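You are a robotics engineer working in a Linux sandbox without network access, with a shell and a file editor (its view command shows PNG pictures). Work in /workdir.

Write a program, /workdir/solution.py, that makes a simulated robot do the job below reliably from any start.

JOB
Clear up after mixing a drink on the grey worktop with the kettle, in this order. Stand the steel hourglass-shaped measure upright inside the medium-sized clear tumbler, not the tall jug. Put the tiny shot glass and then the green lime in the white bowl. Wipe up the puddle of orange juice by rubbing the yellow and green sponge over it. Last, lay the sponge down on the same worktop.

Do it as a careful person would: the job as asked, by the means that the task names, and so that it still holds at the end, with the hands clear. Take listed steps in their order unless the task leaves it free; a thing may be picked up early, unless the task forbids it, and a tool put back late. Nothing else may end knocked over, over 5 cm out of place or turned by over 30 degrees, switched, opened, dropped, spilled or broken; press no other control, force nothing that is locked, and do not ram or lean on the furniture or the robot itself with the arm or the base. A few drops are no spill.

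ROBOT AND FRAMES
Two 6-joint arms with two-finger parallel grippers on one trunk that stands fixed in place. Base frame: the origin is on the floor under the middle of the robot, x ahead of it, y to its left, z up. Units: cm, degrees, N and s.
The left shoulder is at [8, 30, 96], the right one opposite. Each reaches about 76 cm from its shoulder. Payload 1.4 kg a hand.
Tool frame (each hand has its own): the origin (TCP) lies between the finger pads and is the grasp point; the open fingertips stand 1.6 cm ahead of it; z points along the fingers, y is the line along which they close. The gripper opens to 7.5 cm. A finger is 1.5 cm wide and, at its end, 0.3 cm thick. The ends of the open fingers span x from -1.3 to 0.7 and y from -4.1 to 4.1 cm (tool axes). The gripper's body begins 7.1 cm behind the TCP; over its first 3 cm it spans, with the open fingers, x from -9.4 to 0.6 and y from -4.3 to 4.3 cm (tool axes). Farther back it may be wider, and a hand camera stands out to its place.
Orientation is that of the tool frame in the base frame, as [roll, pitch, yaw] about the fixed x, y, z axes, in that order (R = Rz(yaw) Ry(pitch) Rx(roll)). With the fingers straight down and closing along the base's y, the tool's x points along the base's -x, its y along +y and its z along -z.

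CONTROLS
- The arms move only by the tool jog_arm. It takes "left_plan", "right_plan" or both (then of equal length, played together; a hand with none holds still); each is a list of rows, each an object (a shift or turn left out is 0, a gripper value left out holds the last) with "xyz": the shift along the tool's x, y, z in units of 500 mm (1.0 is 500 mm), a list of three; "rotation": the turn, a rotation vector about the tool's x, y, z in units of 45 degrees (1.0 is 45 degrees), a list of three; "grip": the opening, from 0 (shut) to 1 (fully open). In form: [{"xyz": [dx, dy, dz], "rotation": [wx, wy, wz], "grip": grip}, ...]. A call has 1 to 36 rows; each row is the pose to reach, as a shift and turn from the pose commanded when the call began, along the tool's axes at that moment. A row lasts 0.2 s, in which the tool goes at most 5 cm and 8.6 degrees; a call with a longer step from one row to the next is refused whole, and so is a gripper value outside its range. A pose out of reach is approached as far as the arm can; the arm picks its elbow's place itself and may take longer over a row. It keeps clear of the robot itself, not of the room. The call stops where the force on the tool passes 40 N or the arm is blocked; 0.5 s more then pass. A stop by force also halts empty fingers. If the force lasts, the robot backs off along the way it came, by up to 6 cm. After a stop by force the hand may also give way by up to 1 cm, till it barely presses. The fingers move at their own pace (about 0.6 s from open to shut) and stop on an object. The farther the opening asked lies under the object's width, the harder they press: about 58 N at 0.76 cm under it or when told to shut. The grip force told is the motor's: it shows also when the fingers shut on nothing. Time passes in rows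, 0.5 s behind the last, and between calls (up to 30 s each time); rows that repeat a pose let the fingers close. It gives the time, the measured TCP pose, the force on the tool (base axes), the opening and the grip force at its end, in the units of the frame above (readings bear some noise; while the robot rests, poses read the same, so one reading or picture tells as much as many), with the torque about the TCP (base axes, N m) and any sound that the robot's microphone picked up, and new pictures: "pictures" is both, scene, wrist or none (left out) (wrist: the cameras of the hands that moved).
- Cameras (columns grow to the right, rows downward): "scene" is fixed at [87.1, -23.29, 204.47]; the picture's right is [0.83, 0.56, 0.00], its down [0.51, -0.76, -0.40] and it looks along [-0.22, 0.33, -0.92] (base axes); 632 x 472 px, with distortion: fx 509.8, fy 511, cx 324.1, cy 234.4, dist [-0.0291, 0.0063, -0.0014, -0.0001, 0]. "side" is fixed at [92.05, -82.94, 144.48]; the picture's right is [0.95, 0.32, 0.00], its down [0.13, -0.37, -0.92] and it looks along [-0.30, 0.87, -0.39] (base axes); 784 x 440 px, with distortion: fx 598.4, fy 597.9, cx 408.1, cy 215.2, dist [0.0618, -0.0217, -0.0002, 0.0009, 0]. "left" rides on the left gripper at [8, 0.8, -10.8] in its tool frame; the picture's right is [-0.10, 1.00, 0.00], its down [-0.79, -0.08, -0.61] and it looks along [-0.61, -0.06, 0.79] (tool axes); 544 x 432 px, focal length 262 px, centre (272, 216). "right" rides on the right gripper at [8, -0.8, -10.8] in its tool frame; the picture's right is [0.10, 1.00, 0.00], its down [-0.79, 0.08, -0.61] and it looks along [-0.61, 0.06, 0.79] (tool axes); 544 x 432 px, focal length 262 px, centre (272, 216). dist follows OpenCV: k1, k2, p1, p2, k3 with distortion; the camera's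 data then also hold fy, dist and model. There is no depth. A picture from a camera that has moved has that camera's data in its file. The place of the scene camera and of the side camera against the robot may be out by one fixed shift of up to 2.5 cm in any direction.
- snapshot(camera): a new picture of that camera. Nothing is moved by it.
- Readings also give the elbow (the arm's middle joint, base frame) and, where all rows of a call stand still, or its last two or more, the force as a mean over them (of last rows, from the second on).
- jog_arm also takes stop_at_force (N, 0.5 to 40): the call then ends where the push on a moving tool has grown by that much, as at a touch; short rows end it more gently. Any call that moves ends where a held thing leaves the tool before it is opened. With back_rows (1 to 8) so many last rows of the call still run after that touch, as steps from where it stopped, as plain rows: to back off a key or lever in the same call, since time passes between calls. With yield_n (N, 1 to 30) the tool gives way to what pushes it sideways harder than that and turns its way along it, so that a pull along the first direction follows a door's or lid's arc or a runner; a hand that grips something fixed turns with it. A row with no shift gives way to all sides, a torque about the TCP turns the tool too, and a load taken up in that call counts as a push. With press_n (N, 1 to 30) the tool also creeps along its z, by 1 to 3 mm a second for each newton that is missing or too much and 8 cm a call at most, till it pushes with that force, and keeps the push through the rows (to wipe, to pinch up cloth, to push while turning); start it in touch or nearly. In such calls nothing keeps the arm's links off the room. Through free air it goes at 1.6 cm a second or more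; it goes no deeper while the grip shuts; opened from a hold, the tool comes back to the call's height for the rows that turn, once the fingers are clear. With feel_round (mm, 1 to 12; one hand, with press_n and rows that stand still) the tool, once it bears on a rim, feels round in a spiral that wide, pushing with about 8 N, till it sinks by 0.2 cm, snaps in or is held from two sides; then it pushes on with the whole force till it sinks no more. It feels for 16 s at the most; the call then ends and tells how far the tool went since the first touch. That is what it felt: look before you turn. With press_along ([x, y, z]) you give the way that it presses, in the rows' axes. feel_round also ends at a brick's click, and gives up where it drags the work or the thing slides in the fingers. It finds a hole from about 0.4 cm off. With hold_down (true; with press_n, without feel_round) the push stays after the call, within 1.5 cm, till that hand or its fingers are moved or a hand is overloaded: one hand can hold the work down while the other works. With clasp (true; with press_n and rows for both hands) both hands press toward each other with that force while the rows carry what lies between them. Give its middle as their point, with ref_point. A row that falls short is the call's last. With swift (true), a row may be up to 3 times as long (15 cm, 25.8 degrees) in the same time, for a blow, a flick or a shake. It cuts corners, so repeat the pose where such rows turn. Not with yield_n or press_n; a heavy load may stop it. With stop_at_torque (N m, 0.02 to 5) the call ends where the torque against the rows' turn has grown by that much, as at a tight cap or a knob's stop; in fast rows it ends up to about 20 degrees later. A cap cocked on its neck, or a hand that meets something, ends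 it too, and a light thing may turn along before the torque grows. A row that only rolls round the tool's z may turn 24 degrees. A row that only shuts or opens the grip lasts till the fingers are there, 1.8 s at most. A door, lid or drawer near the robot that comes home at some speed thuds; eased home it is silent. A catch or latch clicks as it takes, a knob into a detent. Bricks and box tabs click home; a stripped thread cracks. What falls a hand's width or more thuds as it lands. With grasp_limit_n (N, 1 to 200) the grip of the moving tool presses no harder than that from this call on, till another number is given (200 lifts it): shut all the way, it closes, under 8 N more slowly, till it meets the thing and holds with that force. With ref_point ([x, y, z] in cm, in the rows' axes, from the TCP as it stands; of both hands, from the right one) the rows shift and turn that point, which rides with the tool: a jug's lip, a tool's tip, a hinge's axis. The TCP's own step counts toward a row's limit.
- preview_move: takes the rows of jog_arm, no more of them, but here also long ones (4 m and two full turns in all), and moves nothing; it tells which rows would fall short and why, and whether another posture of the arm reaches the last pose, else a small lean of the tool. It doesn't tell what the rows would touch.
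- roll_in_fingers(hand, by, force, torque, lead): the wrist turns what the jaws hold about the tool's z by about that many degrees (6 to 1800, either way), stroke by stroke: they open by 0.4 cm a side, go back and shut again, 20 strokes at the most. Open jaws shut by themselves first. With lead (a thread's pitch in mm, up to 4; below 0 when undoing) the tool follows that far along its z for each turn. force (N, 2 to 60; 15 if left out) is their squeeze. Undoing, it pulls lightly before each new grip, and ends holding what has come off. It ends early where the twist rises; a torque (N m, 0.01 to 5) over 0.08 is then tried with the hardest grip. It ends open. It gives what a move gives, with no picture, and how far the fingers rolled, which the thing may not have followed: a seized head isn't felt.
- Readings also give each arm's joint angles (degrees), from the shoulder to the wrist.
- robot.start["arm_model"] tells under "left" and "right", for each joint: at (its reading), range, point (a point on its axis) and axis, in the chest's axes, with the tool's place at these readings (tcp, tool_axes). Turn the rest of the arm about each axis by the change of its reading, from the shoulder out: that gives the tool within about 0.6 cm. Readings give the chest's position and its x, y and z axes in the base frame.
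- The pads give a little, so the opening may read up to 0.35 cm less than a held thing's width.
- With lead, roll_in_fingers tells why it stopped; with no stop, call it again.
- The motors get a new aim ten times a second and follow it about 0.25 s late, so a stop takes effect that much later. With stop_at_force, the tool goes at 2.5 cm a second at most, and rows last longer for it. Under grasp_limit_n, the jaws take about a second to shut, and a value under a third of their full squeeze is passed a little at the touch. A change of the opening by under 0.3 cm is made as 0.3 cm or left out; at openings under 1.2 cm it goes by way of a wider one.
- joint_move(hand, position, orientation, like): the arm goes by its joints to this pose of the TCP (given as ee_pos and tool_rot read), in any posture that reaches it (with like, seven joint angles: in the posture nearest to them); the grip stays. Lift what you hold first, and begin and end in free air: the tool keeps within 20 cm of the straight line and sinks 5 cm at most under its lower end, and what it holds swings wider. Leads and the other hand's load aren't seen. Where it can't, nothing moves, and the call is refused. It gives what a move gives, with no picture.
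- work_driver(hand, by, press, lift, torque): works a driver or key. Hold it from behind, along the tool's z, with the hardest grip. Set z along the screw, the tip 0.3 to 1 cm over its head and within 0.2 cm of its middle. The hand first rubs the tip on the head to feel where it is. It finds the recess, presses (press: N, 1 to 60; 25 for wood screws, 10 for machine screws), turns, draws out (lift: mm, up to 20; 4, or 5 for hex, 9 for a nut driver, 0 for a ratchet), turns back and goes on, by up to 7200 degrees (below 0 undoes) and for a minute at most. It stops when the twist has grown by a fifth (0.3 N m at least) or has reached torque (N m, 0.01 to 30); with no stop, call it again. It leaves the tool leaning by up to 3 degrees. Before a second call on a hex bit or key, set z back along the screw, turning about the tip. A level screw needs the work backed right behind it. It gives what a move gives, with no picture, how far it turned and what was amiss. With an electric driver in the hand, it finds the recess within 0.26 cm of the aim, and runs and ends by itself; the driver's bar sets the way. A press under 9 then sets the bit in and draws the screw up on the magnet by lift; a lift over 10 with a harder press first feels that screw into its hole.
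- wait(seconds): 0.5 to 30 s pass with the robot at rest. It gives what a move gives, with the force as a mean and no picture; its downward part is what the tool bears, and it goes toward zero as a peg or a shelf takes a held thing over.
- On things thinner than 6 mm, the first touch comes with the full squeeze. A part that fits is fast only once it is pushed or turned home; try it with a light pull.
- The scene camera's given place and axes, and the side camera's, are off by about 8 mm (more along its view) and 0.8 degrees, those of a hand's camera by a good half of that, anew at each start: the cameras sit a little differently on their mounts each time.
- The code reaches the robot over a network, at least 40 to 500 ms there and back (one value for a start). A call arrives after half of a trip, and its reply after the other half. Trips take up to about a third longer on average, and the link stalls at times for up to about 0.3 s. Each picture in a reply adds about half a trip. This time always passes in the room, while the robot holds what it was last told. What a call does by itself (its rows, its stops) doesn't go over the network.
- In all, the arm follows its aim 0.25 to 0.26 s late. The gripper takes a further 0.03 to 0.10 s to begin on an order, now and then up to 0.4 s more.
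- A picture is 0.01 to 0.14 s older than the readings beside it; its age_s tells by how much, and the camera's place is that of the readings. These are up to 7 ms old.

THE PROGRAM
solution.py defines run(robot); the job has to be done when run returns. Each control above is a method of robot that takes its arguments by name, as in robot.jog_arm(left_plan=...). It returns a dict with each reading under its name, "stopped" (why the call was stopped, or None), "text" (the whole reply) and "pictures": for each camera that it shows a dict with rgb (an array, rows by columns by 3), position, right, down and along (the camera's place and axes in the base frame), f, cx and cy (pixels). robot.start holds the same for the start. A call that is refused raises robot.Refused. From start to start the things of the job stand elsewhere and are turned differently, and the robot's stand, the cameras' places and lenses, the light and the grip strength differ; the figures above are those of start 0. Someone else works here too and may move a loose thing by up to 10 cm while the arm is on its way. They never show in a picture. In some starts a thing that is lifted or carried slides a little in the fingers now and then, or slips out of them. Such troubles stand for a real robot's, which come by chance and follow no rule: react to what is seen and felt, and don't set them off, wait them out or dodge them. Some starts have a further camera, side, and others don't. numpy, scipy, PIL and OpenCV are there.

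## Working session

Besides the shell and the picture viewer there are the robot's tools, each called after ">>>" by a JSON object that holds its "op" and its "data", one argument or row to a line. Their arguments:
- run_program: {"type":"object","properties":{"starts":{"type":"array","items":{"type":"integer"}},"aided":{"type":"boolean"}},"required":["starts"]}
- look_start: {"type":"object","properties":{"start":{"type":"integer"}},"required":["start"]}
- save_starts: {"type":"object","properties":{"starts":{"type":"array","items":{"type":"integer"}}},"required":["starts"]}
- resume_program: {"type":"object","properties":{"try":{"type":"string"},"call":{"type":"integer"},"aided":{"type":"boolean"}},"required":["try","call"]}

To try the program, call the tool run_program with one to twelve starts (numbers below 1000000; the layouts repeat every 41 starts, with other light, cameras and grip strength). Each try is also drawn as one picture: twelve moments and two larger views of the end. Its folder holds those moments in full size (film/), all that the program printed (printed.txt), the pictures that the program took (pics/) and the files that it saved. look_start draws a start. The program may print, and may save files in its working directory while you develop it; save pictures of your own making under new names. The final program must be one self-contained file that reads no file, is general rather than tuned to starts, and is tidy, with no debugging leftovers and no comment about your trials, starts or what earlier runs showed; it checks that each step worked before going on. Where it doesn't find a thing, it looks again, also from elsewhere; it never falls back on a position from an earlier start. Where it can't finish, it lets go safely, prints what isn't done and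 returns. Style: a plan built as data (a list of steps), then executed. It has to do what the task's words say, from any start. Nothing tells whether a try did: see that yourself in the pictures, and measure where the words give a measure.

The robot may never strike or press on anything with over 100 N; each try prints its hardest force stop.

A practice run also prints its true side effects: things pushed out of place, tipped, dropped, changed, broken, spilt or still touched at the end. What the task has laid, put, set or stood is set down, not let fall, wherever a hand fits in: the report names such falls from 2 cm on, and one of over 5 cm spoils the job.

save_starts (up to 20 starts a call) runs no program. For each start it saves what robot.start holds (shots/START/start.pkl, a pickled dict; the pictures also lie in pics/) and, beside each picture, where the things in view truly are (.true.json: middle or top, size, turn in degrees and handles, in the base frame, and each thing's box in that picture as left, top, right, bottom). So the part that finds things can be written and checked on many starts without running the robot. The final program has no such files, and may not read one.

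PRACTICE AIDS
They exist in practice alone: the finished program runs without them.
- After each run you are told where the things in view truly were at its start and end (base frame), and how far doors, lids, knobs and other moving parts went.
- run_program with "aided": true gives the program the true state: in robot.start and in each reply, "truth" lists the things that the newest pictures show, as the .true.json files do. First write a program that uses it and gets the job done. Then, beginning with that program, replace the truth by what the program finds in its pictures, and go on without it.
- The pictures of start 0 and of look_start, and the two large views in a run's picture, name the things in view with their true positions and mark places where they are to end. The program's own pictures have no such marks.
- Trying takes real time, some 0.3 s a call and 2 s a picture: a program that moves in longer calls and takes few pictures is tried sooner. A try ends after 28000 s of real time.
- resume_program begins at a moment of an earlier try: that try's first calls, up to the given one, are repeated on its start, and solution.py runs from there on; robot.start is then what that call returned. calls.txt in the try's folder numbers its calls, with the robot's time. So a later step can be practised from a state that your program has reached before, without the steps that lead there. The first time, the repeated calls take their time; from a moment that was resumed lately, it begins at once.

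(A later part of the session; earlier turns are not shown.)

```bash
cd /workdir && cat src/b_pictures.py
```

```text
# ---------------------------------------------------------------------------------------- pictures

class Lens:
    """A camera's place, axes and optics."""

    def __init__(self, picture):
        self.place = np.array(picture["position"], float)
        axes = np.array([picture["right"], picture["down"], picture["along"]], float).T
        self.axes = Rotation.from_matrix(axes).as_matrix()
        self.focal = np.array([picture["f"], picture.get("fy", picture["f"])])
        self.centre = np.array([picture["cx"], picture["cy"]]) - 0.5
        self.dist = np.array(picture.get("dist", np.zeros(5)), float)

    def at(self, place, axes):
        lens = copy.copy(self)
        lens.place, lens.axes = place, axes
        return lens

    def depth(self, points):
        return (points - self.place) @ self.axes[:, 2]

    def project(self, points):
        local = (points - self.place) @ self.axes
        flat = np.clip(local[..., :2] / np.maximum(local[..., 2:], 0.1), -3, 3)
        if self.dist.any():
            k1, k2, p1, p2, k3 = self.dist
            x, y = flat[..., 0], flat[..., 1]
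            r2 = x * x + y * y
            gain = 1 + r2 * (k1 + r2 * (k2 + r2 * k3))
            flat = np.stack([x * gain + 2 * p1 * x * y + p2 * (r2 + 2 * x * x),
                             y * gain + p1 * (r2 + 2 * y * y) + 2 * p2 * x * y], -1)
        return flat * self.focal + self.centre


def sample(image, pixels):
    """Interpolated image values at an array of pixels."""
    flat = np.asarray(pixels, np.float32).reshape(-1, 2)
    rows = np.pad(flat, ((0, -len(flat) % 512), (0, 0))).reshape(-1, 512, 2)
    values = cv2.remap(image, rows, None, cv2.INTER_LINEAR, borderMode=cv2.BORDER_REPLICATE)
    return values.reshape((-1,) + image.shape[2:])[:len(flat)].reshape(pixels.shape[:-1] + image.shape[2:])


def blur(image, sigma):
    return cv2.GaussianBlur(image, (0, 0), sigma)


def disc(radius):
    return cv2.getStructuringElement(cv2.MORPH_ELLIPSE, (2 * radius + 1, 2 * radius + 1))


class View:
    """One picture with the readings beside it, and its brightness and colour maps."""

    def __init__(self, reply, camera):
        picture = reply["pictures"][camera]
        self.camera, self.reply, self.lens = camera, reply, Lens(picture)
        self.log = np.log(np.asarray(picture["rgb"], np.float32) + 6)
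        self.size = np.array(self.log.shape[1::-1])
        self.maps, self.slopes = {}, {}

    def balance(self, pixels):
        """Express brightness and colours against the grey found at these pixels."""
        pixels = pixels[self.shows(pixels)]
        red, green, blue = np.moveaxis(self.log, -1, 0)
        raw = np.stack([self.log.mean(-1), red - green, blue - green], -1)
        grey = np.median(sample(raw, pixels) if len(pixels) > 30 else raw[::8, ::8].reshape(-1, 3), 0)
        light, red, blue = np.moveaxis(raw - grey, -1, 0)
        lit = np.clip(light + 2.0, 0, 0.6) / 0.6
        self.maps = {
            "light": np.ascontiguousarray(light),
            "lime": lit * np.clip(-blue / 1.1 - 3 * np.maximum(red, 0) - 2 * np.maximum(0.5 * blue - red, 0), 0, 1),
            "green": lit * np.clip((0.16 * blue - red) / 0.5, 0, 1),
            "orange": lit * np.clip((red + 0.3 * blue) / 0.14, 0, 1) * np.clip(-blue / 0.1, 0, 1),
            "cream": lit * np.clip(-blue / 0.14, 0, 1) * np.clip((blue + 0.55) / 0.2, 0, 1),
        }
        self.slopes = {}

    def shows(self, pixels, margin=3):
        return ((pixels > margin) & (pixels < self.size - 1 - margin)).all(-1)

    def slope(self, name):
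        """Gradient of a map; for 'glass', the structure tensor of the brightness."""
        if name not in self.slopes:
            image = blur(self.maps["light"], 0.6) if name == "glass" else blur(self.maps[name], 0.9)
            gx, gy = cv2.Sobel(image, -1, 1, 0) / 8, cv2.Sobel(image, -1, 0, 1) / 8
            self.slopes[name] = (blur(np.dstack([gx * gx - gy * gy, 2 * gx * gy, gx * gx + gy * gy]), 1.0)
                                 if name == "glass" else np.dstack([gx, gy]))
        return self.slopes[name]

    def edge(self, kind, pixels, normals):
        """Strength (1 is a fair edge) of an edge of this kind, across these outward normals."""
        nx, ny = normals[..., 0], normals[..., 1]
        if kind == "glass":
            tensor = sample(self.slope("glass"), pixels)
            across = tensor[..., 0] * (nx * nx - ny * ny) + tensor[..., 1] * 2 * nx * ny
            return (np.sqrt(np.maximum(tensor[..., 2] + across, 0) / 2)
                    - np.sqrt(np.maximum(tensor[..., 2] - across, 0) / 2)) / 0.012
        name, scale = {"bright": ("light", -0.03), "dark": ("light", 0.04)}.get(kind, (kind, -0.08))
        slope = sample(self.slope(name), pixels)
        return (slope[..., 0] * nx + slope[..., 1] * ny) / scale


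# ------------------------------------------------------------------------------------------ things

@dataclass
class Thing:
    """A thing with its foot's middle at `foot`, and its own axes."""
    name: str
    foot: np.ndarray
    axes: np.ndarray
    border: np.ndarray = None                # a puddle's shape

    def world(self, points):
        return self.foot + np.asarray(points, float) @ self.axes.T

    def own(self, points):
        return (points - self.foot) @ self.axes

    @property
    def yaw(self):
        return bearing(self.axes[:, 0])

    @property
    def height(self):
        if self.name in PROFILES:
            return PROFILES[self.name][-1][0]
        return {"lime": 2 * LIME[2], "sponge": 2 * SPONGE[2]}.get(self.name, 0.0)

    def hulls(self):
        """Convex point sets that make up the thing's body."""
        spokes = compass(round_angles(16))
        if self.name == "lime":
            return [self.world(np.vstack([(spokes * np.cos(a) + UP * np.sin(a)) * LIME + UP * LIME[2]
                                          for a in np.radians([-75, -35, 0, 35, 75])]))]
        rings = [self.world(spokes * r + UP * z) for z, r in PROFILES.get(self.name, [])]
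        corners = grid(np.linspace(-1, 1, 4), [-1, 0, 1], [-1, 1])
        return ([np.vstack(pair) for pair in zip(rings, rings[1:])] +
                [self.world((middle + corners * half) @ turn(UP * yaw).T)
                 for yaw, middle, half in BOXES.get(self.name, [])])

    def distance(self, points):
        """How far points are from the thing (negative inside it)."""
        own = self.own(points)
        if self.name == "worktop":
            x, y, z = np.moveaxis(own, -1, 0)
            return np.minimum(np.maximum(-x, z), np.minimum(np.maximum(-x - 4, -y), WORKTOP[0] - x))
        if self.name == "lime":
            return (np.linalg.norm((own - UP * LIME[2]) / LIME, axis=-1) - 1) * LIME[2]
        result = np.full(own.shape[:-1], np.inf)
        if self.name in PROFILES:
            table = section(self.name)
            rows = np.clip((own[..., 2] + 10) * 20 + 0.5, 0, len(table) - 1).astype(int)
            result = table[rows, np.minimum(np.hypot(own[..., 0], own[..., 1]) * 20 + 0.5, 399).astype(int)]
        for yaw, middle, half in BOXES.get(self.name, []):
            excess = abs(own @ turn(UP * yaw) - middle) - half
            result = np.minimum(result, np.linalg.norm(np.maximum(excess, 0), axis=-1) + np.minimum(excess.max(-1), 0))
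        return result

    def outline(self, eye):
        """Edges seen from `eye`, as (kind, points, tangents, outward directions)."""
        eye = self.own(eye)
        if self.name == "worktop":
            along = np.linspace(0, 1, 24)[:, None]
            depth, width = WORKTOP
            edges = [("bright", [depth, -22, 0] - along * [0, width - 22, 0], [0, 1, 0], [1, 0, 0])]
            if eye[2] > 60:
                edges.append(("bright", along * [0.6 * depth, 0, 0], [1, 0, 0], [0, 1, 0]))
        elif self.name == "puddle":
            tangents = unit(np.roll(self.border, -1, 0) - np.roll(self.border, 1, 0))
            edges = [("orange", self.border, tangents, np.cross(tangents, UP))]
        elif self.name == "sponge":
            edges = [("green", *sponge_border())]
        elif self.name == "lime":
            edges = [("lime", *lime_border(eye))]
        else:
            edges = round_edges(self.name, eye)
        return [(kind, self.world(points), np.broadcast_to(tangents, points.shape) @ self.axes.T,
                 np.broadcast_to(out, points.shape) @ self.axes.T)
                for kind, points, tangents, out in edges if len(points)]


@lru_cache(None)
def section(name):
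    """Distances to a round thing, by height (from 10 cm below it) and radius, in steps of 0.5 mm."""
    inner = HOLLOWS.get(name, PROFILES[name][-1:])
    polygon = np.array([(0, 0)] + PROFILES[name] + inner[::-1] + [(inner[0][0], 0)])
    body = cv2.fillPoly(np.zeros((900, 400), np.uint8), [np.int32(np.round((polygon[:, ::-1] + [0, 10]) * 20))], 1)
    outside, inside = (cv2.distanceTransform(mask, cv2.DIST_L2, cv2.DIST_MASK_PRECISE) for mask in (1 - body, body))
    return (outside - inside) / 20


def sponge_border():
    points, out = [], []
    for normal, count in (([1, 0, 0], 7), ([-1, 0, 0], 7), ([0, 1, 0], 10), ([0, -1, 0], 10)):
        along = np.cross(UP, normal) * (SPONGE - 0.8)
        points.append(normal * SPONGE + UP * 2 * SPONGE[2] + np.linspace(-1, 1, count)[:, None] * along)
        out.append(np.tile(normal, (count, 1)))
    return np.vstack(points), np.cross(UP, np.vstack(out)), np.vstack(out)


def lime_border(eye):
    sight = (eye - UP * LIME[2]) / LIME
    near = 1 / np.linalg.norm(sight)
    u = unit(np.cross(sight, [1, 0.3, 0]) + np.cross(sight, UP) * 3)
    out = compass(round_angles(32)) @ np.array([u, np.cross(unit(sight), u), 0 * u])
    points = unit(sight) * near + out * np.sqrt(max(1 - near ** 2, 0))
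    return points * LIME + UP * LIME[2], np.cross(unit(sight), out) * LIME, out * LIME


def round_edges(name, eye):
    profile = np.array(PROFILES[name])
    height, radius = profile[-1]
    steep = eye[2] - height > 1.5 * np.hypot(*eye[:2])
    spokes = compass(round_angles(48 if radius > 3 else 32))
    kind = {"measure": "dark", "bowl": "bright", "shot glass": "dark" if steep else "glass"}.get(name, "glass")
    radius -= 0.1 * (name == "tumbler")
    edges = [(kind, spokes * radius + UP * height, np.cross(UP, spokes), spokes)]
    if not steep and name != "bowl":
        z = np.linspace(0.6, height - 0.4, 12)
        r = np.interp(z, *profile.T)
        flare = (np.interp(z + 0.05, *profile.T) - r) / 0.05
        cosine = (r + flare * (eye[2] - z)) / np.hypot(*eye[:2])
        z, r, flare, cosine = (v[abs(cosine) < 0.95, None] for v in (z, r, flare, cosine))
        for side in (-1, 1):
            out = compass(bearing(eye) + side * np.degrees(np.arccos(cosine[:, 0])))
            edges.append(("glass", out * r + UP * z, out * flare + UP, out))
    return edges


def finger_outline(gap):
    """The fingers' edges in the tool frame, in the form of Thing.outline."""
    edges = []
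    for side in (-1, 1):
        corners = (FINGER_EDGE + [0, gap / 2, 0]) * [1, side, 1]
        points = np.vstack([a + (b - a) * (np.arange(n)[:, None] + 0.5) / n
                            for a, b, n in zip(corners, corners[1:], (6, 6, 2, 5, 4, 5))])
        tangents = np.repeat(unit(np.diff(corners, axis=0)), (6, 6, 2, 5, 4, 5), axis=0)
        edges.append(("dark", points, tangents, points - [-0.3, side * (gap / 2 + 0.15), -3.0]))
    return edges


@lru_cache(None)
def hand_balls(gap):
    """Balls that fill the hand with its camera, as rows of x, y, z (tool frame) and radius."""
    finger = [(1.35, 0.18, (0.4, -0.4)), (0.0, 0.27, (0.35, -0.6, -1.5)), (-1.3, 0.38, (0.3, -1.2, -2.6)),
              (-3.0, 0.65, (0.2, -2.0, -4.3)), (-4.8, 0.95, (0.0, -3.0, -6.2)), (-6.5, 1.3, (-0.3, -4.0, -7.6))]
    balls = [(x, side * (gap / 2 + r), z, r) for z, r, xs in finger for x in xs for side in (-1, 1)]
    balls += [(x, y, -8.7, 3.0) for x in (-1.8, -7.0) for y in (-2.5, 2.5)]
    balls += [(-4.4, 0, -13, 4.0), (-9, 0, -17, 4.0), (1.5, 0, -12, 1.4), (5, 0, -12, 1.4), (9, 0, -12, 2.3)]
    return np.array(balls)


def hand_hulls(gap):
    """Convex point sets that make up the hand, in the tool frame."""
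    hulls = [grid([-9.4, 0.9], [-5, 5], [-10, -6])]
    for side in (-1, 1):
        for part in (FINGER_EDGE[1:], np.vstack([FINGER_EDGE[[0, 1, 6]], [[1, 2.6, -7], [-8.7, 0, -6]]])):
            hulls.append((part + [0, gap / 2, 0]) * [1, side, 1])
    return hulls
```

```bash
cd /workdir && cat src/c_overhead.py src/d_world.py src/e_eyes.py
```

```text
# ------------------------------------------------------------------------- finding things from above

class Overhead:
    """A picture redrawn as a plan of the worktop, and the finders that work on such plans."""

    STEP = 0.25
    MARGIN = 3.0

    def __init__(self, view, lens, worktop):
        self.view, self.lens, self.worktop = view, lens, worktop
        self.xs = np.arange(-self.MARGIN, WORKTOP[0], self.STEP)
        self.ys = np.arange(-WORKTOP[1] - self.MARGIN, 0, self.STEP)
        self.cells = worktop.world(grid(self.xs, self.ys, [0])).reshape(len(self.xs), len(self.ys), 3)

    def plan(self, name, height):
        return sample(self.view.maps[name], self.lens.project(self.cells + UP * height))

    def circles(self, name, height, radii, count=24):
        """For each direction in turn, plans of the values that lie at these radii from each cell."""
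        fine = self.STEP / 2
        pad = int(max(radii) / fine) + 2
        xs, ys = (v[0] + fine * np.arange(-pad, 2 * len(v) + pad) for v in (self.xs, self.ys))
        pixels = self.lens.project(self.worktop.world(grid(xs[::4], ys[::4], [height])))
        pixels = pixels.reshape(len(xs[::4]), len(ys[::4]), 2).astype(np.float32)
        pixels = cv2.warpAffine(pixels, np.eye(2, 3) * 4, (len(ys), len(xs)), borderMode=cv2.BORDER_REPLICATE)
        plan = cv2.remap(self.view.maps[name], pixels, None, cv2.INTER_CUBIC, borderMode=cv2.BORDER_REPLICATE)
        for spoke in compass(round_angles(count)):
            shifts = pad + np.round(np.outer(radii, spoke[:2]) / fine).astype(int)
            yield [plan[i:i + 2 * len(self.xs):2, j:j + 2 * len(self.ys):2] for i, j in shifts]

    def ring_scores(self, name, base=0.0):
        """How well each cell does as the middle of a round thing whose foot stands `base` high."""
        height = base + PROFILES[name][-1][0]

        def mean(values):
            total = count = 0
            for count, value in enumerate(values, 1):
                total = total + np.clip(value, -1, 1)
            return total / count

        if name == "tumbler":
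            return mean((np.minimum(a, c) - b) / 0.06 for a, b, c in self.circles("light", height, (3.3, 3.85, 4.4)))
        if name == "shot glass":
            return mean((np.minimum(a, d) - np.minimum(b, c)) / 0.15
                        for a, b, c, d in self.circles("light", height, (1.2, 1.95, 2.15, 2.85)))
        if name == "measure":
            step = mean((b - a) / 0.4 for a, b in self.circles("light", height, (1.65, 2.6)))
            plan = self.plan("light", height)
            dark = cv2.erode(blur(plan, 2), disc(5))
            glint = cv2.dilate(cv2.morphologyEx(self.plan("light", height - 3), cv2.MORPH_TOPHAT, disc(6)), disc(4))
            return 0.5 * step + 0.25 * np.clip(-dark / 0.4 - 1.5, -1, 1) + 0.25 * np.clip(glint / 0.4 - 1, -1, 1)
        if name == "bowl":
            return mean(np.minimum(b - c, a + 0.15) / 0.15 for a, b, c in self.circles("light", height, (5, 7.1, 7.9)))
        if name == "mug":
            cream = mean(2 * a - 1 for a, in self.circles("cream", height, (3.4,)))
            return (cream + mean((b - a) / 0.15 for a, b in self.circles("light", height, (2.9, 3.7)))) / 2
        ring = mean(np.clip(np.minimum(b - a - 0.2, -0.9 - a) / 0.3, 0, 1)
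                    for a, b in self.circles("light", 2.3, (8.4, 9.4), 48))
        return ring + mean((-0.4 - a) / 0.3 for a, in self.circles("light", height, (4.5,))) / 2 - 0.5

    def best_ring(self, name, free, base=0.0):
        """The likeliest foot of a round thing among the `free` cells, and its score."""
        own = self.worktop.own(self.cells)
        free = free & (own[..., 0] > 0) & (own[..., 0] < WORKTOP[0] - 8) & (own[..., 1] > -WORKTOP[1] - 1) & (own[..., 1] < -2)
        scores = np.where(free, blur(self.ring_scores(name, base), 0.6), -1)
        best = np.unravel_index(scores.argmax(), scores.shape)
        return self.cells[best] + UP * base, float(scores[best])

    def handle_yaw(self, name, foot):
        """The direction in which the mug's or the kettle's handle stands out."""
        yaws = round_angles(72)
        spots = {"mug": [(0, 6.6, z) for z in (3.5, 5, 6.5, 8)],
                 "kettle": [(0, 11.7, z) for z in (9, 13, 17)] + [(SWITCH, r, 4) for r in (10.5, 11, 11.5)]}[name]
        pixels = self.lens.project(np.stack([foot + compass(yaws + a) * r + UP * z for a, r, z in spots], 1))
        if name == "mug":
            values = sample(self.view.maps["cream"], pixels)
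        else:
            values = np.clip(-sample(self.view.maps["light"], pixels), 0, 0.8)
        beside = np.maximum(np.roll(values, 3, 0), np.roll(values, -3, 0))
        return yaws[(values - 0.7 * beside).mean(1).argmax()]

    def blobs(self, colour, height, level=0.5):
        """Patches of a colour, largest first, as (area, cells, border)."""
        mask = (blur(self.plan(colour, height), 0.7) > level).astype(np.uint8)
        found = []
        for contour in cv2.findContours(mask, cv2.RETR_EXTERNAL, cv2.CHAIN_APPROX_NONE)[0]:
            filled = cv2.drawContours(np.zeros_like(mask), [contour], 0, 1, -1) > 0
            found.append((filled.sum() * self.STEP ** 2, self.cells[filled],
                          self.cells[contour[:, 0, 1], contour[:, 0, 0]]))
        return sorted(found, key=lambda blob: -blob[0])

    def find_blob(self, name, base=0.0):
        """The foot and the long direction of the lime or the sponge, or None."""
        colour, height, low, high = {"lime": ("lime", LIME[2], 12, 32), "sponge": ("green", 2 * SPONGE[2], 30, 70)}[name]
        for area, cells, _ in self.blobs(colour, base + height):
            if low < area < high:
                long = np.linalg.eigh(np.cov(cells[:, :2].T))[1][:, 1]
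                return cells.mean(0) + UP * base, bearing(long)
        return None

    def find_puddle(self):
        """The middle of the puddle and its border (anticlockwise, about the middle), or None."""
        for area, cells, border in self.blobs("orange", 0.0)[:1]:
            if area > 5:
                middle = cells.mean(0)
                border = sum(np.roll(border - middle, k, 0) for k in (-1, 0, 1)) / 3
                if np.cross(border, np.roll(border, -1, 0))[:, 2].sum() < 0:
                    border = border[::-1]
                out = np.cross(unit(np.roll(border, -2, 0) - np.roll(border, 2, 0)), UP)
                return middle, (border + out * self.STEP / 2)[::2]
        return None


def find_worktop(view, lens):
    """The worktop's front corner at the wall and its turn, from its front, back and side edges."""
    depth, width = WORKTOP

    def strength(points, out):
        pixels = lens.project(points)
        edge = view.edge("bright", pixels, unit(lens.project(points + out) - pixels))
        return (edge / (1 + abs(edge)) * view.shows(pixels)).mean(-1)

    best = (-np.inf,)
    fronts, sides = np.arange(22, 65, 0.25), np.arange(20, 85, 0.25)
    for yaw in np.arange(-8, 8.1, 0.5):
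        axes = turn(UP * yaw)
        lines = grid(fronts, np.linspace(-15, 30, 30), [TOP]).reshape(len(fronts), -1, 3) @ axes.T
        x = strength(lines, -axes[:, 0]) + strength(lines + depth * axes[:, 0], axes[:, 0])
        front = fronts[x.argmax()]
        lines = grid(sides, front + np.linspace(2, 0.6 * depth, 24), [TOP])[:, [1, 0, 2]]
        y = strength(lines.reshape(len(sides), -1, 3) @ axes.T, axes[:, 1])
        y += 0.3 * (sides - sides[0]) / np.ptp(sides)
        if x.max() + y.max() > best[0]:
            best = (x.max() + y.max(), axes @ [front, sides[y.argmax()], TOP], yaw)
    return best[1:]


# -------------------------------------------------------------------------------- what the robot knows

class Cover:
    """Which body is nearest to the camera at each pixel."""

    def __init__(self, view, lens, bodies):
        self.view, self.lens = view, lens
        self.names = list(bodies)
        self.owner = np.full(view.size[::-1], -1, np.int16)
        self.depth = np.full(view.size[::-1], np.inf, np.float32)
        hulls = [(np.linalg.norm(hull.mean(0) - lens.place), k, hull)
                 for k, name in enumerate(self.names) for hull in bodies[name] if lens.depth(hull).max() > 1]
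        for depth, k, hull in sorted(hulls, key=lambda entry: -entry[0]):
            polygon = cv2.convexHull(np.round(lens.project(hull)).astype(np.int32))
            for image, value in ((self.owner, k), (self.depth, float(depth))):
                cv2.fillConvexPoly(image, polygon, value)
                cv2.polylines(image, [polygon], True, value, 5)

    def sees(self, points, name=None, bulk=0.0):
        """Which points lie in the picture with no other body in front of them."""
        pixels = self.lens.project(points)
        x, y = np.moveaxis(np.clip(np.round(pixels), 0, self.view.size - 1).astype(int), -1, 0)
        clear = self.depth[y, x] > np.linalg.norm(points - self.lens.place, axis=-1) + bulk
        if name in self.names:
            clear |= self.owner[y, x] == self.names.index(name)
        return clear & self.view.shows(pixels) & (self.lens.depth(points) > 3)


class World:
    """A Kalman filter over the things' poses and the errors of the cameras and joint readings."""

    SPREADS = {                              # shifts and turns that are expected before anything is seen
        "scene": [1.6] * 3 + [0.6] * 3,      # of the overhead camera
        "joints": [0.9, 0.9, 0.9, 2.2, 2.2, 2.2],
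        "mount": [0.45] * 3 + [0.3] * 3,     # of a hand camera
        "play": [0.15] * 3 + [0.35] * 3,     # of a hand, new with each picture
    }
    SEEN = {"puddle": 0.45, "lime": 0.45, "sponge": 0.4, "bowl": 0.35, "worktop": 0.35, "fingers": 0.3,
            "measure": 0.3, "tumbler": 0.3, "shot glass": 0.3}
    CLEAR = ("tumbler", "shot glass")

    def __init__(self, start):
        self.kinematics = {hand: Kinematics(start, hand) for hand in HANDS}
        self.state, self.spread, self.slots = np.zeros(0), np.zeros((0, 0)), {}
        self.things = {}
        self.holders = {}                    # the hands that carry things; these are kept in the tool frame
        self.renew("scene", self.SPREADS["scene"])
        for hand in HANDS:
            for part in ("joints", "mount", "play"):
                self.renew((hand, part), self.SPREADS[part])

    def renew(self, key, spreads):
        """Forget what is known of these entries of the state, or add them."""
        if key not in self.slots:
            self.slots[key] = len(self.state) + np.arange(len(spreads))
            self.state = np.pad(self.state, (0, len(spreads)))
            self.spread = np.pad(self.spread, (0, len(spreads)))
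        slot = self.slots[key]
        self.state[slot] = self.spread[slot] = self.spread[:, slot] = 0
        self.loosen(key, spreads)

    def loosen(self, key, spreads):
        self.spread[self.slots[key], self.slots[key]] += np.square(spreads)

    def put(self, thing, doubt, holder=None):
        self.forget(thing.name)
        self.things[thing.name] = thing
        if holder:
            self.holders[thing.name] = holder
        self.renew(thing.name, doubt * self.freedom(thing.name))

    def forget(self, name):
        self.things.pop(name, None)
        self.holders.pop(name, None)

    def freedom(self, name):
        """The shifts and turns that a thing can make, for each centimetre of doubt."""
        if name in self.holders:
            return np.array([1, 0.2, 1, 0, 10, 0])
        raised = name == "lime" and self.things[name].foot[2] > TOP + 0.5
        return np.array([1, 1, 0.4 * raised, 0, 0, {"lime": 10, "sponge": 5, "worktop": 0.3}.get(name, 0)])

    def thing(self, name, state=None):
        change, thing = (self.state if state is None else state)[self.slots[name]], self.things[name]
        rotation = turn(change[3:])
        foot = rotation @ thing.foot if name in self.holders else thing.foot
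        return Thing(name, foot + change[:3], rotation @ thing.axes, thing.border)

    def standing(self):
        return [self.thing(name) for name in self.things if name not in self.holders]

    def load(self, hand):
        return next((self.thing(name) for name, holder in self.holders.items() if holder == hand), None)

    def true_pose(self, hand, reply, state=None):
        """Where the tool truly is when it reads so."""
        state = self.state if state is None else state
        arm, play = self.kinematics[hand], state[self.slots[hand, "play"]]
        place, axes = arm.forward(arm.inverse(*tool_pose(reply, hand))[0] + state[self.slots[hand, "joints"]])
        return place + play[:3], turn(play[3:]) @ axes

    def read_joints(self, hand, place, axes):
        """How the joints read when the tool truly is there."""
        play = self.state[self.slots[hand, "play"]]
        joints = self.kinematics[hand].inverse(place - play[:3], turn(-play[3:]) @ axes)[0]
        return joints - self.state[self.slots[hand, "joints"]]

    def lens(self, view, state=None, in_hand=False):
        """A picture's camera in the base frame, or a hand camera in its tool's frame."""
        state = self.state if state is None else state
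        if view.camera == "scene":
            error = state[self.slots["scene"]]
            return view.lens.at(view.lens.place + error[:3], turn(error[3:]) @ view.lens.axes)
        read_place, read_axes = tool_pose(view.reply, view.camera)
        error = state[self.slots[view.camera, "mount"]]
        place = read_axes.T @ (view.lens.place - read_place) + error[:3]
        axes = turn(error[3:]) @ read_axes.T @ view.lens.axes
        if in_hand:
            return view.lens.at(place, axes)
        tool_place, tool_axes = self.true_pose(view.camera, view.reply, state)
        return view.lens.at(tool_place + tool_axes @ place, tool_axes @ axes)

    def cover(self, view, without=()):
        bodies = {thing.name: thing.hulls() for thing in self.standing() if thing.name not in self.CLEAR + without}
        for hand, arm in self.kinematics.items():
            place, axes = self.true_pose(hand, view.reply)
            bodies[hand] = [place + hull @ axes.T for hull in hand_hulls(view.reply[hand + "_finger_gap"])]
            if self.load(hand):
                bodies[hand] += [place + hull @ axes.T for hull in self.load(hand).hulls()]
            if view.camera != hand:
                joints = np.vstack([arm.skeleton(arm.inverse(place, axes)[0]), place + axes @ [-4.4, 0, -9]])
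                ball = unit(grid([-1, 0, 1], [-1, 0, 1], [-1, 0, 1]))
                bodies[hand] += [np.vstack([a + 4.5 * ball, b + 4.5 * ball]) for a, b in zip(joints, joints[1:])]
                bodies[hand] += [place + (ball * r + [x, y, z]) @ axes.T for x, y, z, r in hand_balls(GAP)[-4:]]
        return Cover(view, self.lens(view), bodies)

    def track(self, view, name, cover=None, doubt=0.0, spotted=False):
        """Search a picture for a thing's outline near where it is expected, and learn from it.

        With `doubt` the thing may have been moved about that far; a thing that has been `spotted`
        in this very picture is not searched for. Returns how well the outline was seen, or None
        if it is out of sight.
        """
        hand, in_hand = view.camera, name == "fingers" or name in self.holders
        keys = ["scene"] if hand == "scene" else [(hand, "mount")] + [(hand, "joints"), (hand, "play")] * (not in_hand)
        slots = np.concatenate([self.slots[key] for key in keys + [name] if key in self.slots])
        lens = self.lens(view, in_hand=in_hand)
        edges = finger_outline(view.reply[hand + "_finger_gap"]) if name == "fingers" else self.thing(name).outline(lens.place)
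        points = np.vstack([edge[1] for edge in edges])
        if name == "fingers":
            shown = view.shows(lens.project(points))
        elif in_hand:
            shown = Cover(view, lens, {hand: hand_hulls(view.reply[hand + "_finger_gap"])}).sees(points, bulk=4)
        else:
            shown = cover.sees(points, name)
        if shown.sum() < max(12, (0.2 if in_hand else 0.35) * len(shown)):
            return None
        kinds, normals = (v[shown] for v in outline_normals(lens, edges))
        own = points[shown] if name == "fingers" else self.thing(name).own(points[shown])

        def pixels(change):
            state = self.state.copy()
            state[slots] += change
            return self.lens(view, state, in_hand).project(own if name == "fingers" else self.thing(name, state).world(own))

        def fitted(spreads):
            spread = self.spread[np.ix_(slots, slots)] + np.diag(np.pad(spreads, (len(slots) - 6, 0)) ** 2)
            scope = np.diag(np.pad(0.2 * self.freedom(name), (len(slots) - 6, 0)) ** 2) if spotted else spread
            return OutlineFit(view, pixels, kinds, normals, spread, scope)

        fit = fitted(np.zeros(6))
        if doubt:
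            moved = fitted(doubt * self.freedom(name))
            if moved.score > max(fit.score + 0.06, self.SEEN[name] + 0.12):
                self.loosen(name, doubt * self.freedom(name))
                fit = moved
        if fit.score > self.SEEN[name]:
            gain = self.spread[:, slots] @ fit.rows.T @ np.linalg.inv(fit.total)
            self.state = self.state + gain @ fit.surprise
            self.spread = self.spread - gain @ fit.total @ gain.T
        return fit.score


def outline_normals(lens, edges):
    """Each outline point's kind of edge and its outward normal in the picture."""
    points, tangents, out = (np.vstack([edge[k] for edge in edges]) for k in (1, 2, 3))
    pixels = lens.project(points)
    normals = unit(lens.project(points + 0.02 * unit(tangents)) - pixels)[:, ::-1] * [1, -1]
    normals *= np.sign(((lens.project(points + 0.02 * unit(out)) - pixels) * normals).sum(-1, keepdims=True))
    return np.concatenate([[edge[0]] * len(edge[1]) for edge in edges]), normals


class OutlineFit:
    """Fits an outline to a picture. `pixels` gives its points for a change of some parameters."""

    def __init__(self, view, pixels, kinds, normals, spread, scope):
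        self.view, self.pixels, self.kinds, self.normals, self.spread = view, pixels, kinds, normals, spread
        self.change = np.zeros(len(spread))
        self.search(scope)
        for reach in (3.0, 2.0):
            self.refine(reach)
        self.score = float(self.grade(self.pixels(self.change)))

    def strength(self, pixels):
        """Edge strengths at pixels of shape (..., points, 2)."""
        result = np.zeros(pixels.shape[:-1], np.float32)
        for kind in set(self.kinds):
            these = self.kinds == kind
            result[..., these] = self.view.edge(kind, pixels[..., these, :], self.normals[these])
        return result * self.view.shows(pixels, 1)

    def grade(self, pixels):
        strength = self.strength(pixels)
        return (strength / (1 + abs(strength))).mean(-1)

    def linearise(self):
        now = self.pixels(self.change)
        steps = 0.01 * np.eye(len(self.change))
        return now, np.stack([(self.pixels(self.change + step) - now) / 0.01 for step in steps], -1)

    def search(self, scope):
        """Try the outline on a grid along the three ways in which it is least certain."""
        now, slopes = self.linearise()
        values, vectors = np.linalg.eigh(scope)
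        root = vectors * np.sqrt(np.maximum(values, 0))
        _, sizes, ways = np.linalg.svd(np.einsum("ni,nij->nj", self.normals, slopes) @ root, full_matrices=False)
        sizes, ways = sizes[:3] * np.sqrt(2 / len(now)), ways[:3]
        centre, half = np.zeros(3), np.full(3, 3.5)
        while True:
            step = max(1.2, (np.prod(np.maximum(2 * half * sizes, 1.2)) / 9000) ** (1 / 3))
            counts = np.floor(half * sizes / step).astype(int)
            tries = centre + grid(*[np.arange(-n, n + 1) * step / max(size, 1e-6) for n, size in zip(counts, sizes)])
            changes = tries @ ways @ root.T
            shifts = (changes @ slopes.reshape(-1, len(root)).T).astype(np.float32)
            grades = self.grade(now.astype(np.float32) + shifts.reshape(len(tries), -1, 2))
            best = (grades - 0.006 * np.square(tries).sum(1)).argmax()
            centre, half = tries[best], 2 * step / np.maximum(sizes, 1e-6)
            if step <= 1.2:
                self.change = changes[best]
                return

    def refine(self, reach):
        """Match each point to the nearest edge along its normal, and solve for the parameters."""
        now, slopes = self.linearise()
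        offsets = np.arange(-reach, reach + 0.01, 0.25)
        strength = self.strength(now + offsets[:, None, None] * self.normals)
        peaks = np.zeros_like(strength)
        peaks[1:-1] = np.where((strength[1:-1] >= strength[:-2]) & (strength[1:-1] > strength[2:]), strength[1:-1], 0)
        peaks = peaks / (1 + abs(peaks)) * np.exp(-0.5 * (offsets[:, None] / reach) ** 2)
        found, quality = offsets[peaks.argmax(0)], peaks.max(0)
        self.rows = np.einsum("ni,nij->nj", self.normals, slopes)
        self.surprise = found + self.rows @ self.change
        shared = np.column_stack([self.normals, np.ones(len(now))]) * 0.45
        expected = self.rows @ self.spread @ self.rows.T + shared @ shared.T
        misfit = found
        for _ in range(3):
            noise = np.where(quality > 0.2, 0.35 * (1 + misfit ** 2) / np.maximum(quality, 0.2), 1e4)
            self.total = expected + np.diag(noise)
            weights = np.linalg.solve(self.total, self.surprise)
            misfit = noise * weights
        self.change = self.spread @ self.rows.T @ weights


class Eyes:
    """Turns pictures into knowledge of the world."""

    FOUND = {"bowl": 0.3, "kettle": 0.2, "mug": 0.4, "tumbler": 0.3, "shot glass": 0.5, "measure": 0.55}
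    HOMES = {"measure": "tumbler", "shot glass": "bowl", "lime": "bowl"}

    def __init__(self, world):
        self.world = world
        self.mirages = []                    # finds that a closer look did not bear out

    def open(self, reply, camera):
        """A picture, balanced against the worktop's grey."""
        world, view = self.world, View(reply, camera)
        if camera != "scene":
            world.renew((camera, "play"), world.SPREADS["play"])
            world.loosen((camera, "joints"), 0.12)
        if "worktop" not in world.things:
            view.balance(view.lens.project(grid(np.arange(50, 80), np.arange(-25, 25), [TOP])))
            corner, yaw = find_worktop(view, view.lens)
            world.put(Thing("worktop", corner, turn(UP * yaw)), 3.0)
        cells = world.thing("worktop").world(grid(np.arange(1, 50, 1.5), np.arange(-70, -5, 1.5), [0]))
        view.balance(world.lens(view).project(cells[world.cover(view).sees(cells)]))
        return view

    def follow(self, view, watched=()):
        """Track all that a picture shows. Returns the scores of the things that should show."""
        world, scores = self.world, {}
        load = world.load(view.camera)
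        if load:
            scores[load.name] = world.track(view, load.name, doubt=0.7)
        elif view.camera != "scene":
            world.track(view, "fingers")
        cover = world.cover(view)
        for name in sorted(world.SEEN, key=lambda name: name in watched):
            if name in world.things and name not in world.holders:
                scores[name] = world.track(view, name, cover, doubt=1.0 * (name in watched))
        return {name: score for name, score in scores.items() if score is not None}

    def find(self, view, names):
        """Search a whole picture for these things. Returns the names of those that were found."""
        world = self.world
        plan = Overhead(view, world.lens(view), world.thing("worktop"))
        found = []
        for name in ("puddle", "lime", "sponge", "bowl", "kettle", "mug", "tumbler", "shot glass", "measure"):
            if name in names:
                thing = self.spot(plan, name, [n for n in names if n not in found])
                if thing:
                    world.put(thing, 3.0)
                    found.append(name)
        cover = world.cover(view)
        for name in found:
            if name in world.SEEN:
                world.track(view, name, cover, spotted=True)
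        return found

    def spot(self, plan, name, unknown):
        """The thing as the plan shows it, on the worktop or in its container, or None."""
        world = self.world
        home = world.thing(self.HOMES[name]) if self.HOMES.get(name) in world.things else None
        if name == "puddle":
            puddle = plan.find_puddle()
            return puddle and Thing(name, puddle[0], np.eye(3), puddle[1])
        if name in ("lime", "sponge"):
            blob = plan.find_blob(name)
            if blob and home and within(blob[0], home):
                blob = plan.find_blob(name, HOLLOWS[home.name][0][0] + 0.4)
            return blob and Thing(name, blob[0], turn(UP * blob[1]))
        rims = plan.cells + UP * PROFILES[name][-1][0]
        free = world.cover(plan.view, tuple(unknown)).sees(rims, bulk=50)
        for thing in world.standing() + self.mirages:
            if thing.name in PROFILES and (thing.name not in unknown or any(thing is m for m in self.mirages)):
                if self.HOMES.get(thing.name) != name:
                    free &= apart(plan.cells, thing.foot) > radius(thing.name) + radius(name) - 0.5
        options = [plan.best_ring(name, free)]
        if home:
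            floor, room = HOLLOWS[home.name][0]
            inside = apart(plan.cells, home.foot) < room - 1
            inside &= world.cover(plan.view, (home.name, *unknown)).sees(rims + UP * floor)
            options.append(plan.best_ring(name, inside, floor))
        foot, score = max(options, key=lambda option: option[1])
        if score < self.FOUND[name]:
            return None
        return Thing(name, foot, turn(UP * (plan.handle_yaw(name, foot) if name in BOXES else 0.0)))


def radius(name):
    return max(r for _, r in PROFILES[name])


def apart(points, other):
    """Distance in plan."""
    return np.linalg.norm((points - other)[..., :2], axis=-1)


def within(point, container):
    return apart(point, container.foot) < HOLLOWS[container.name][-1][1] - 1
```

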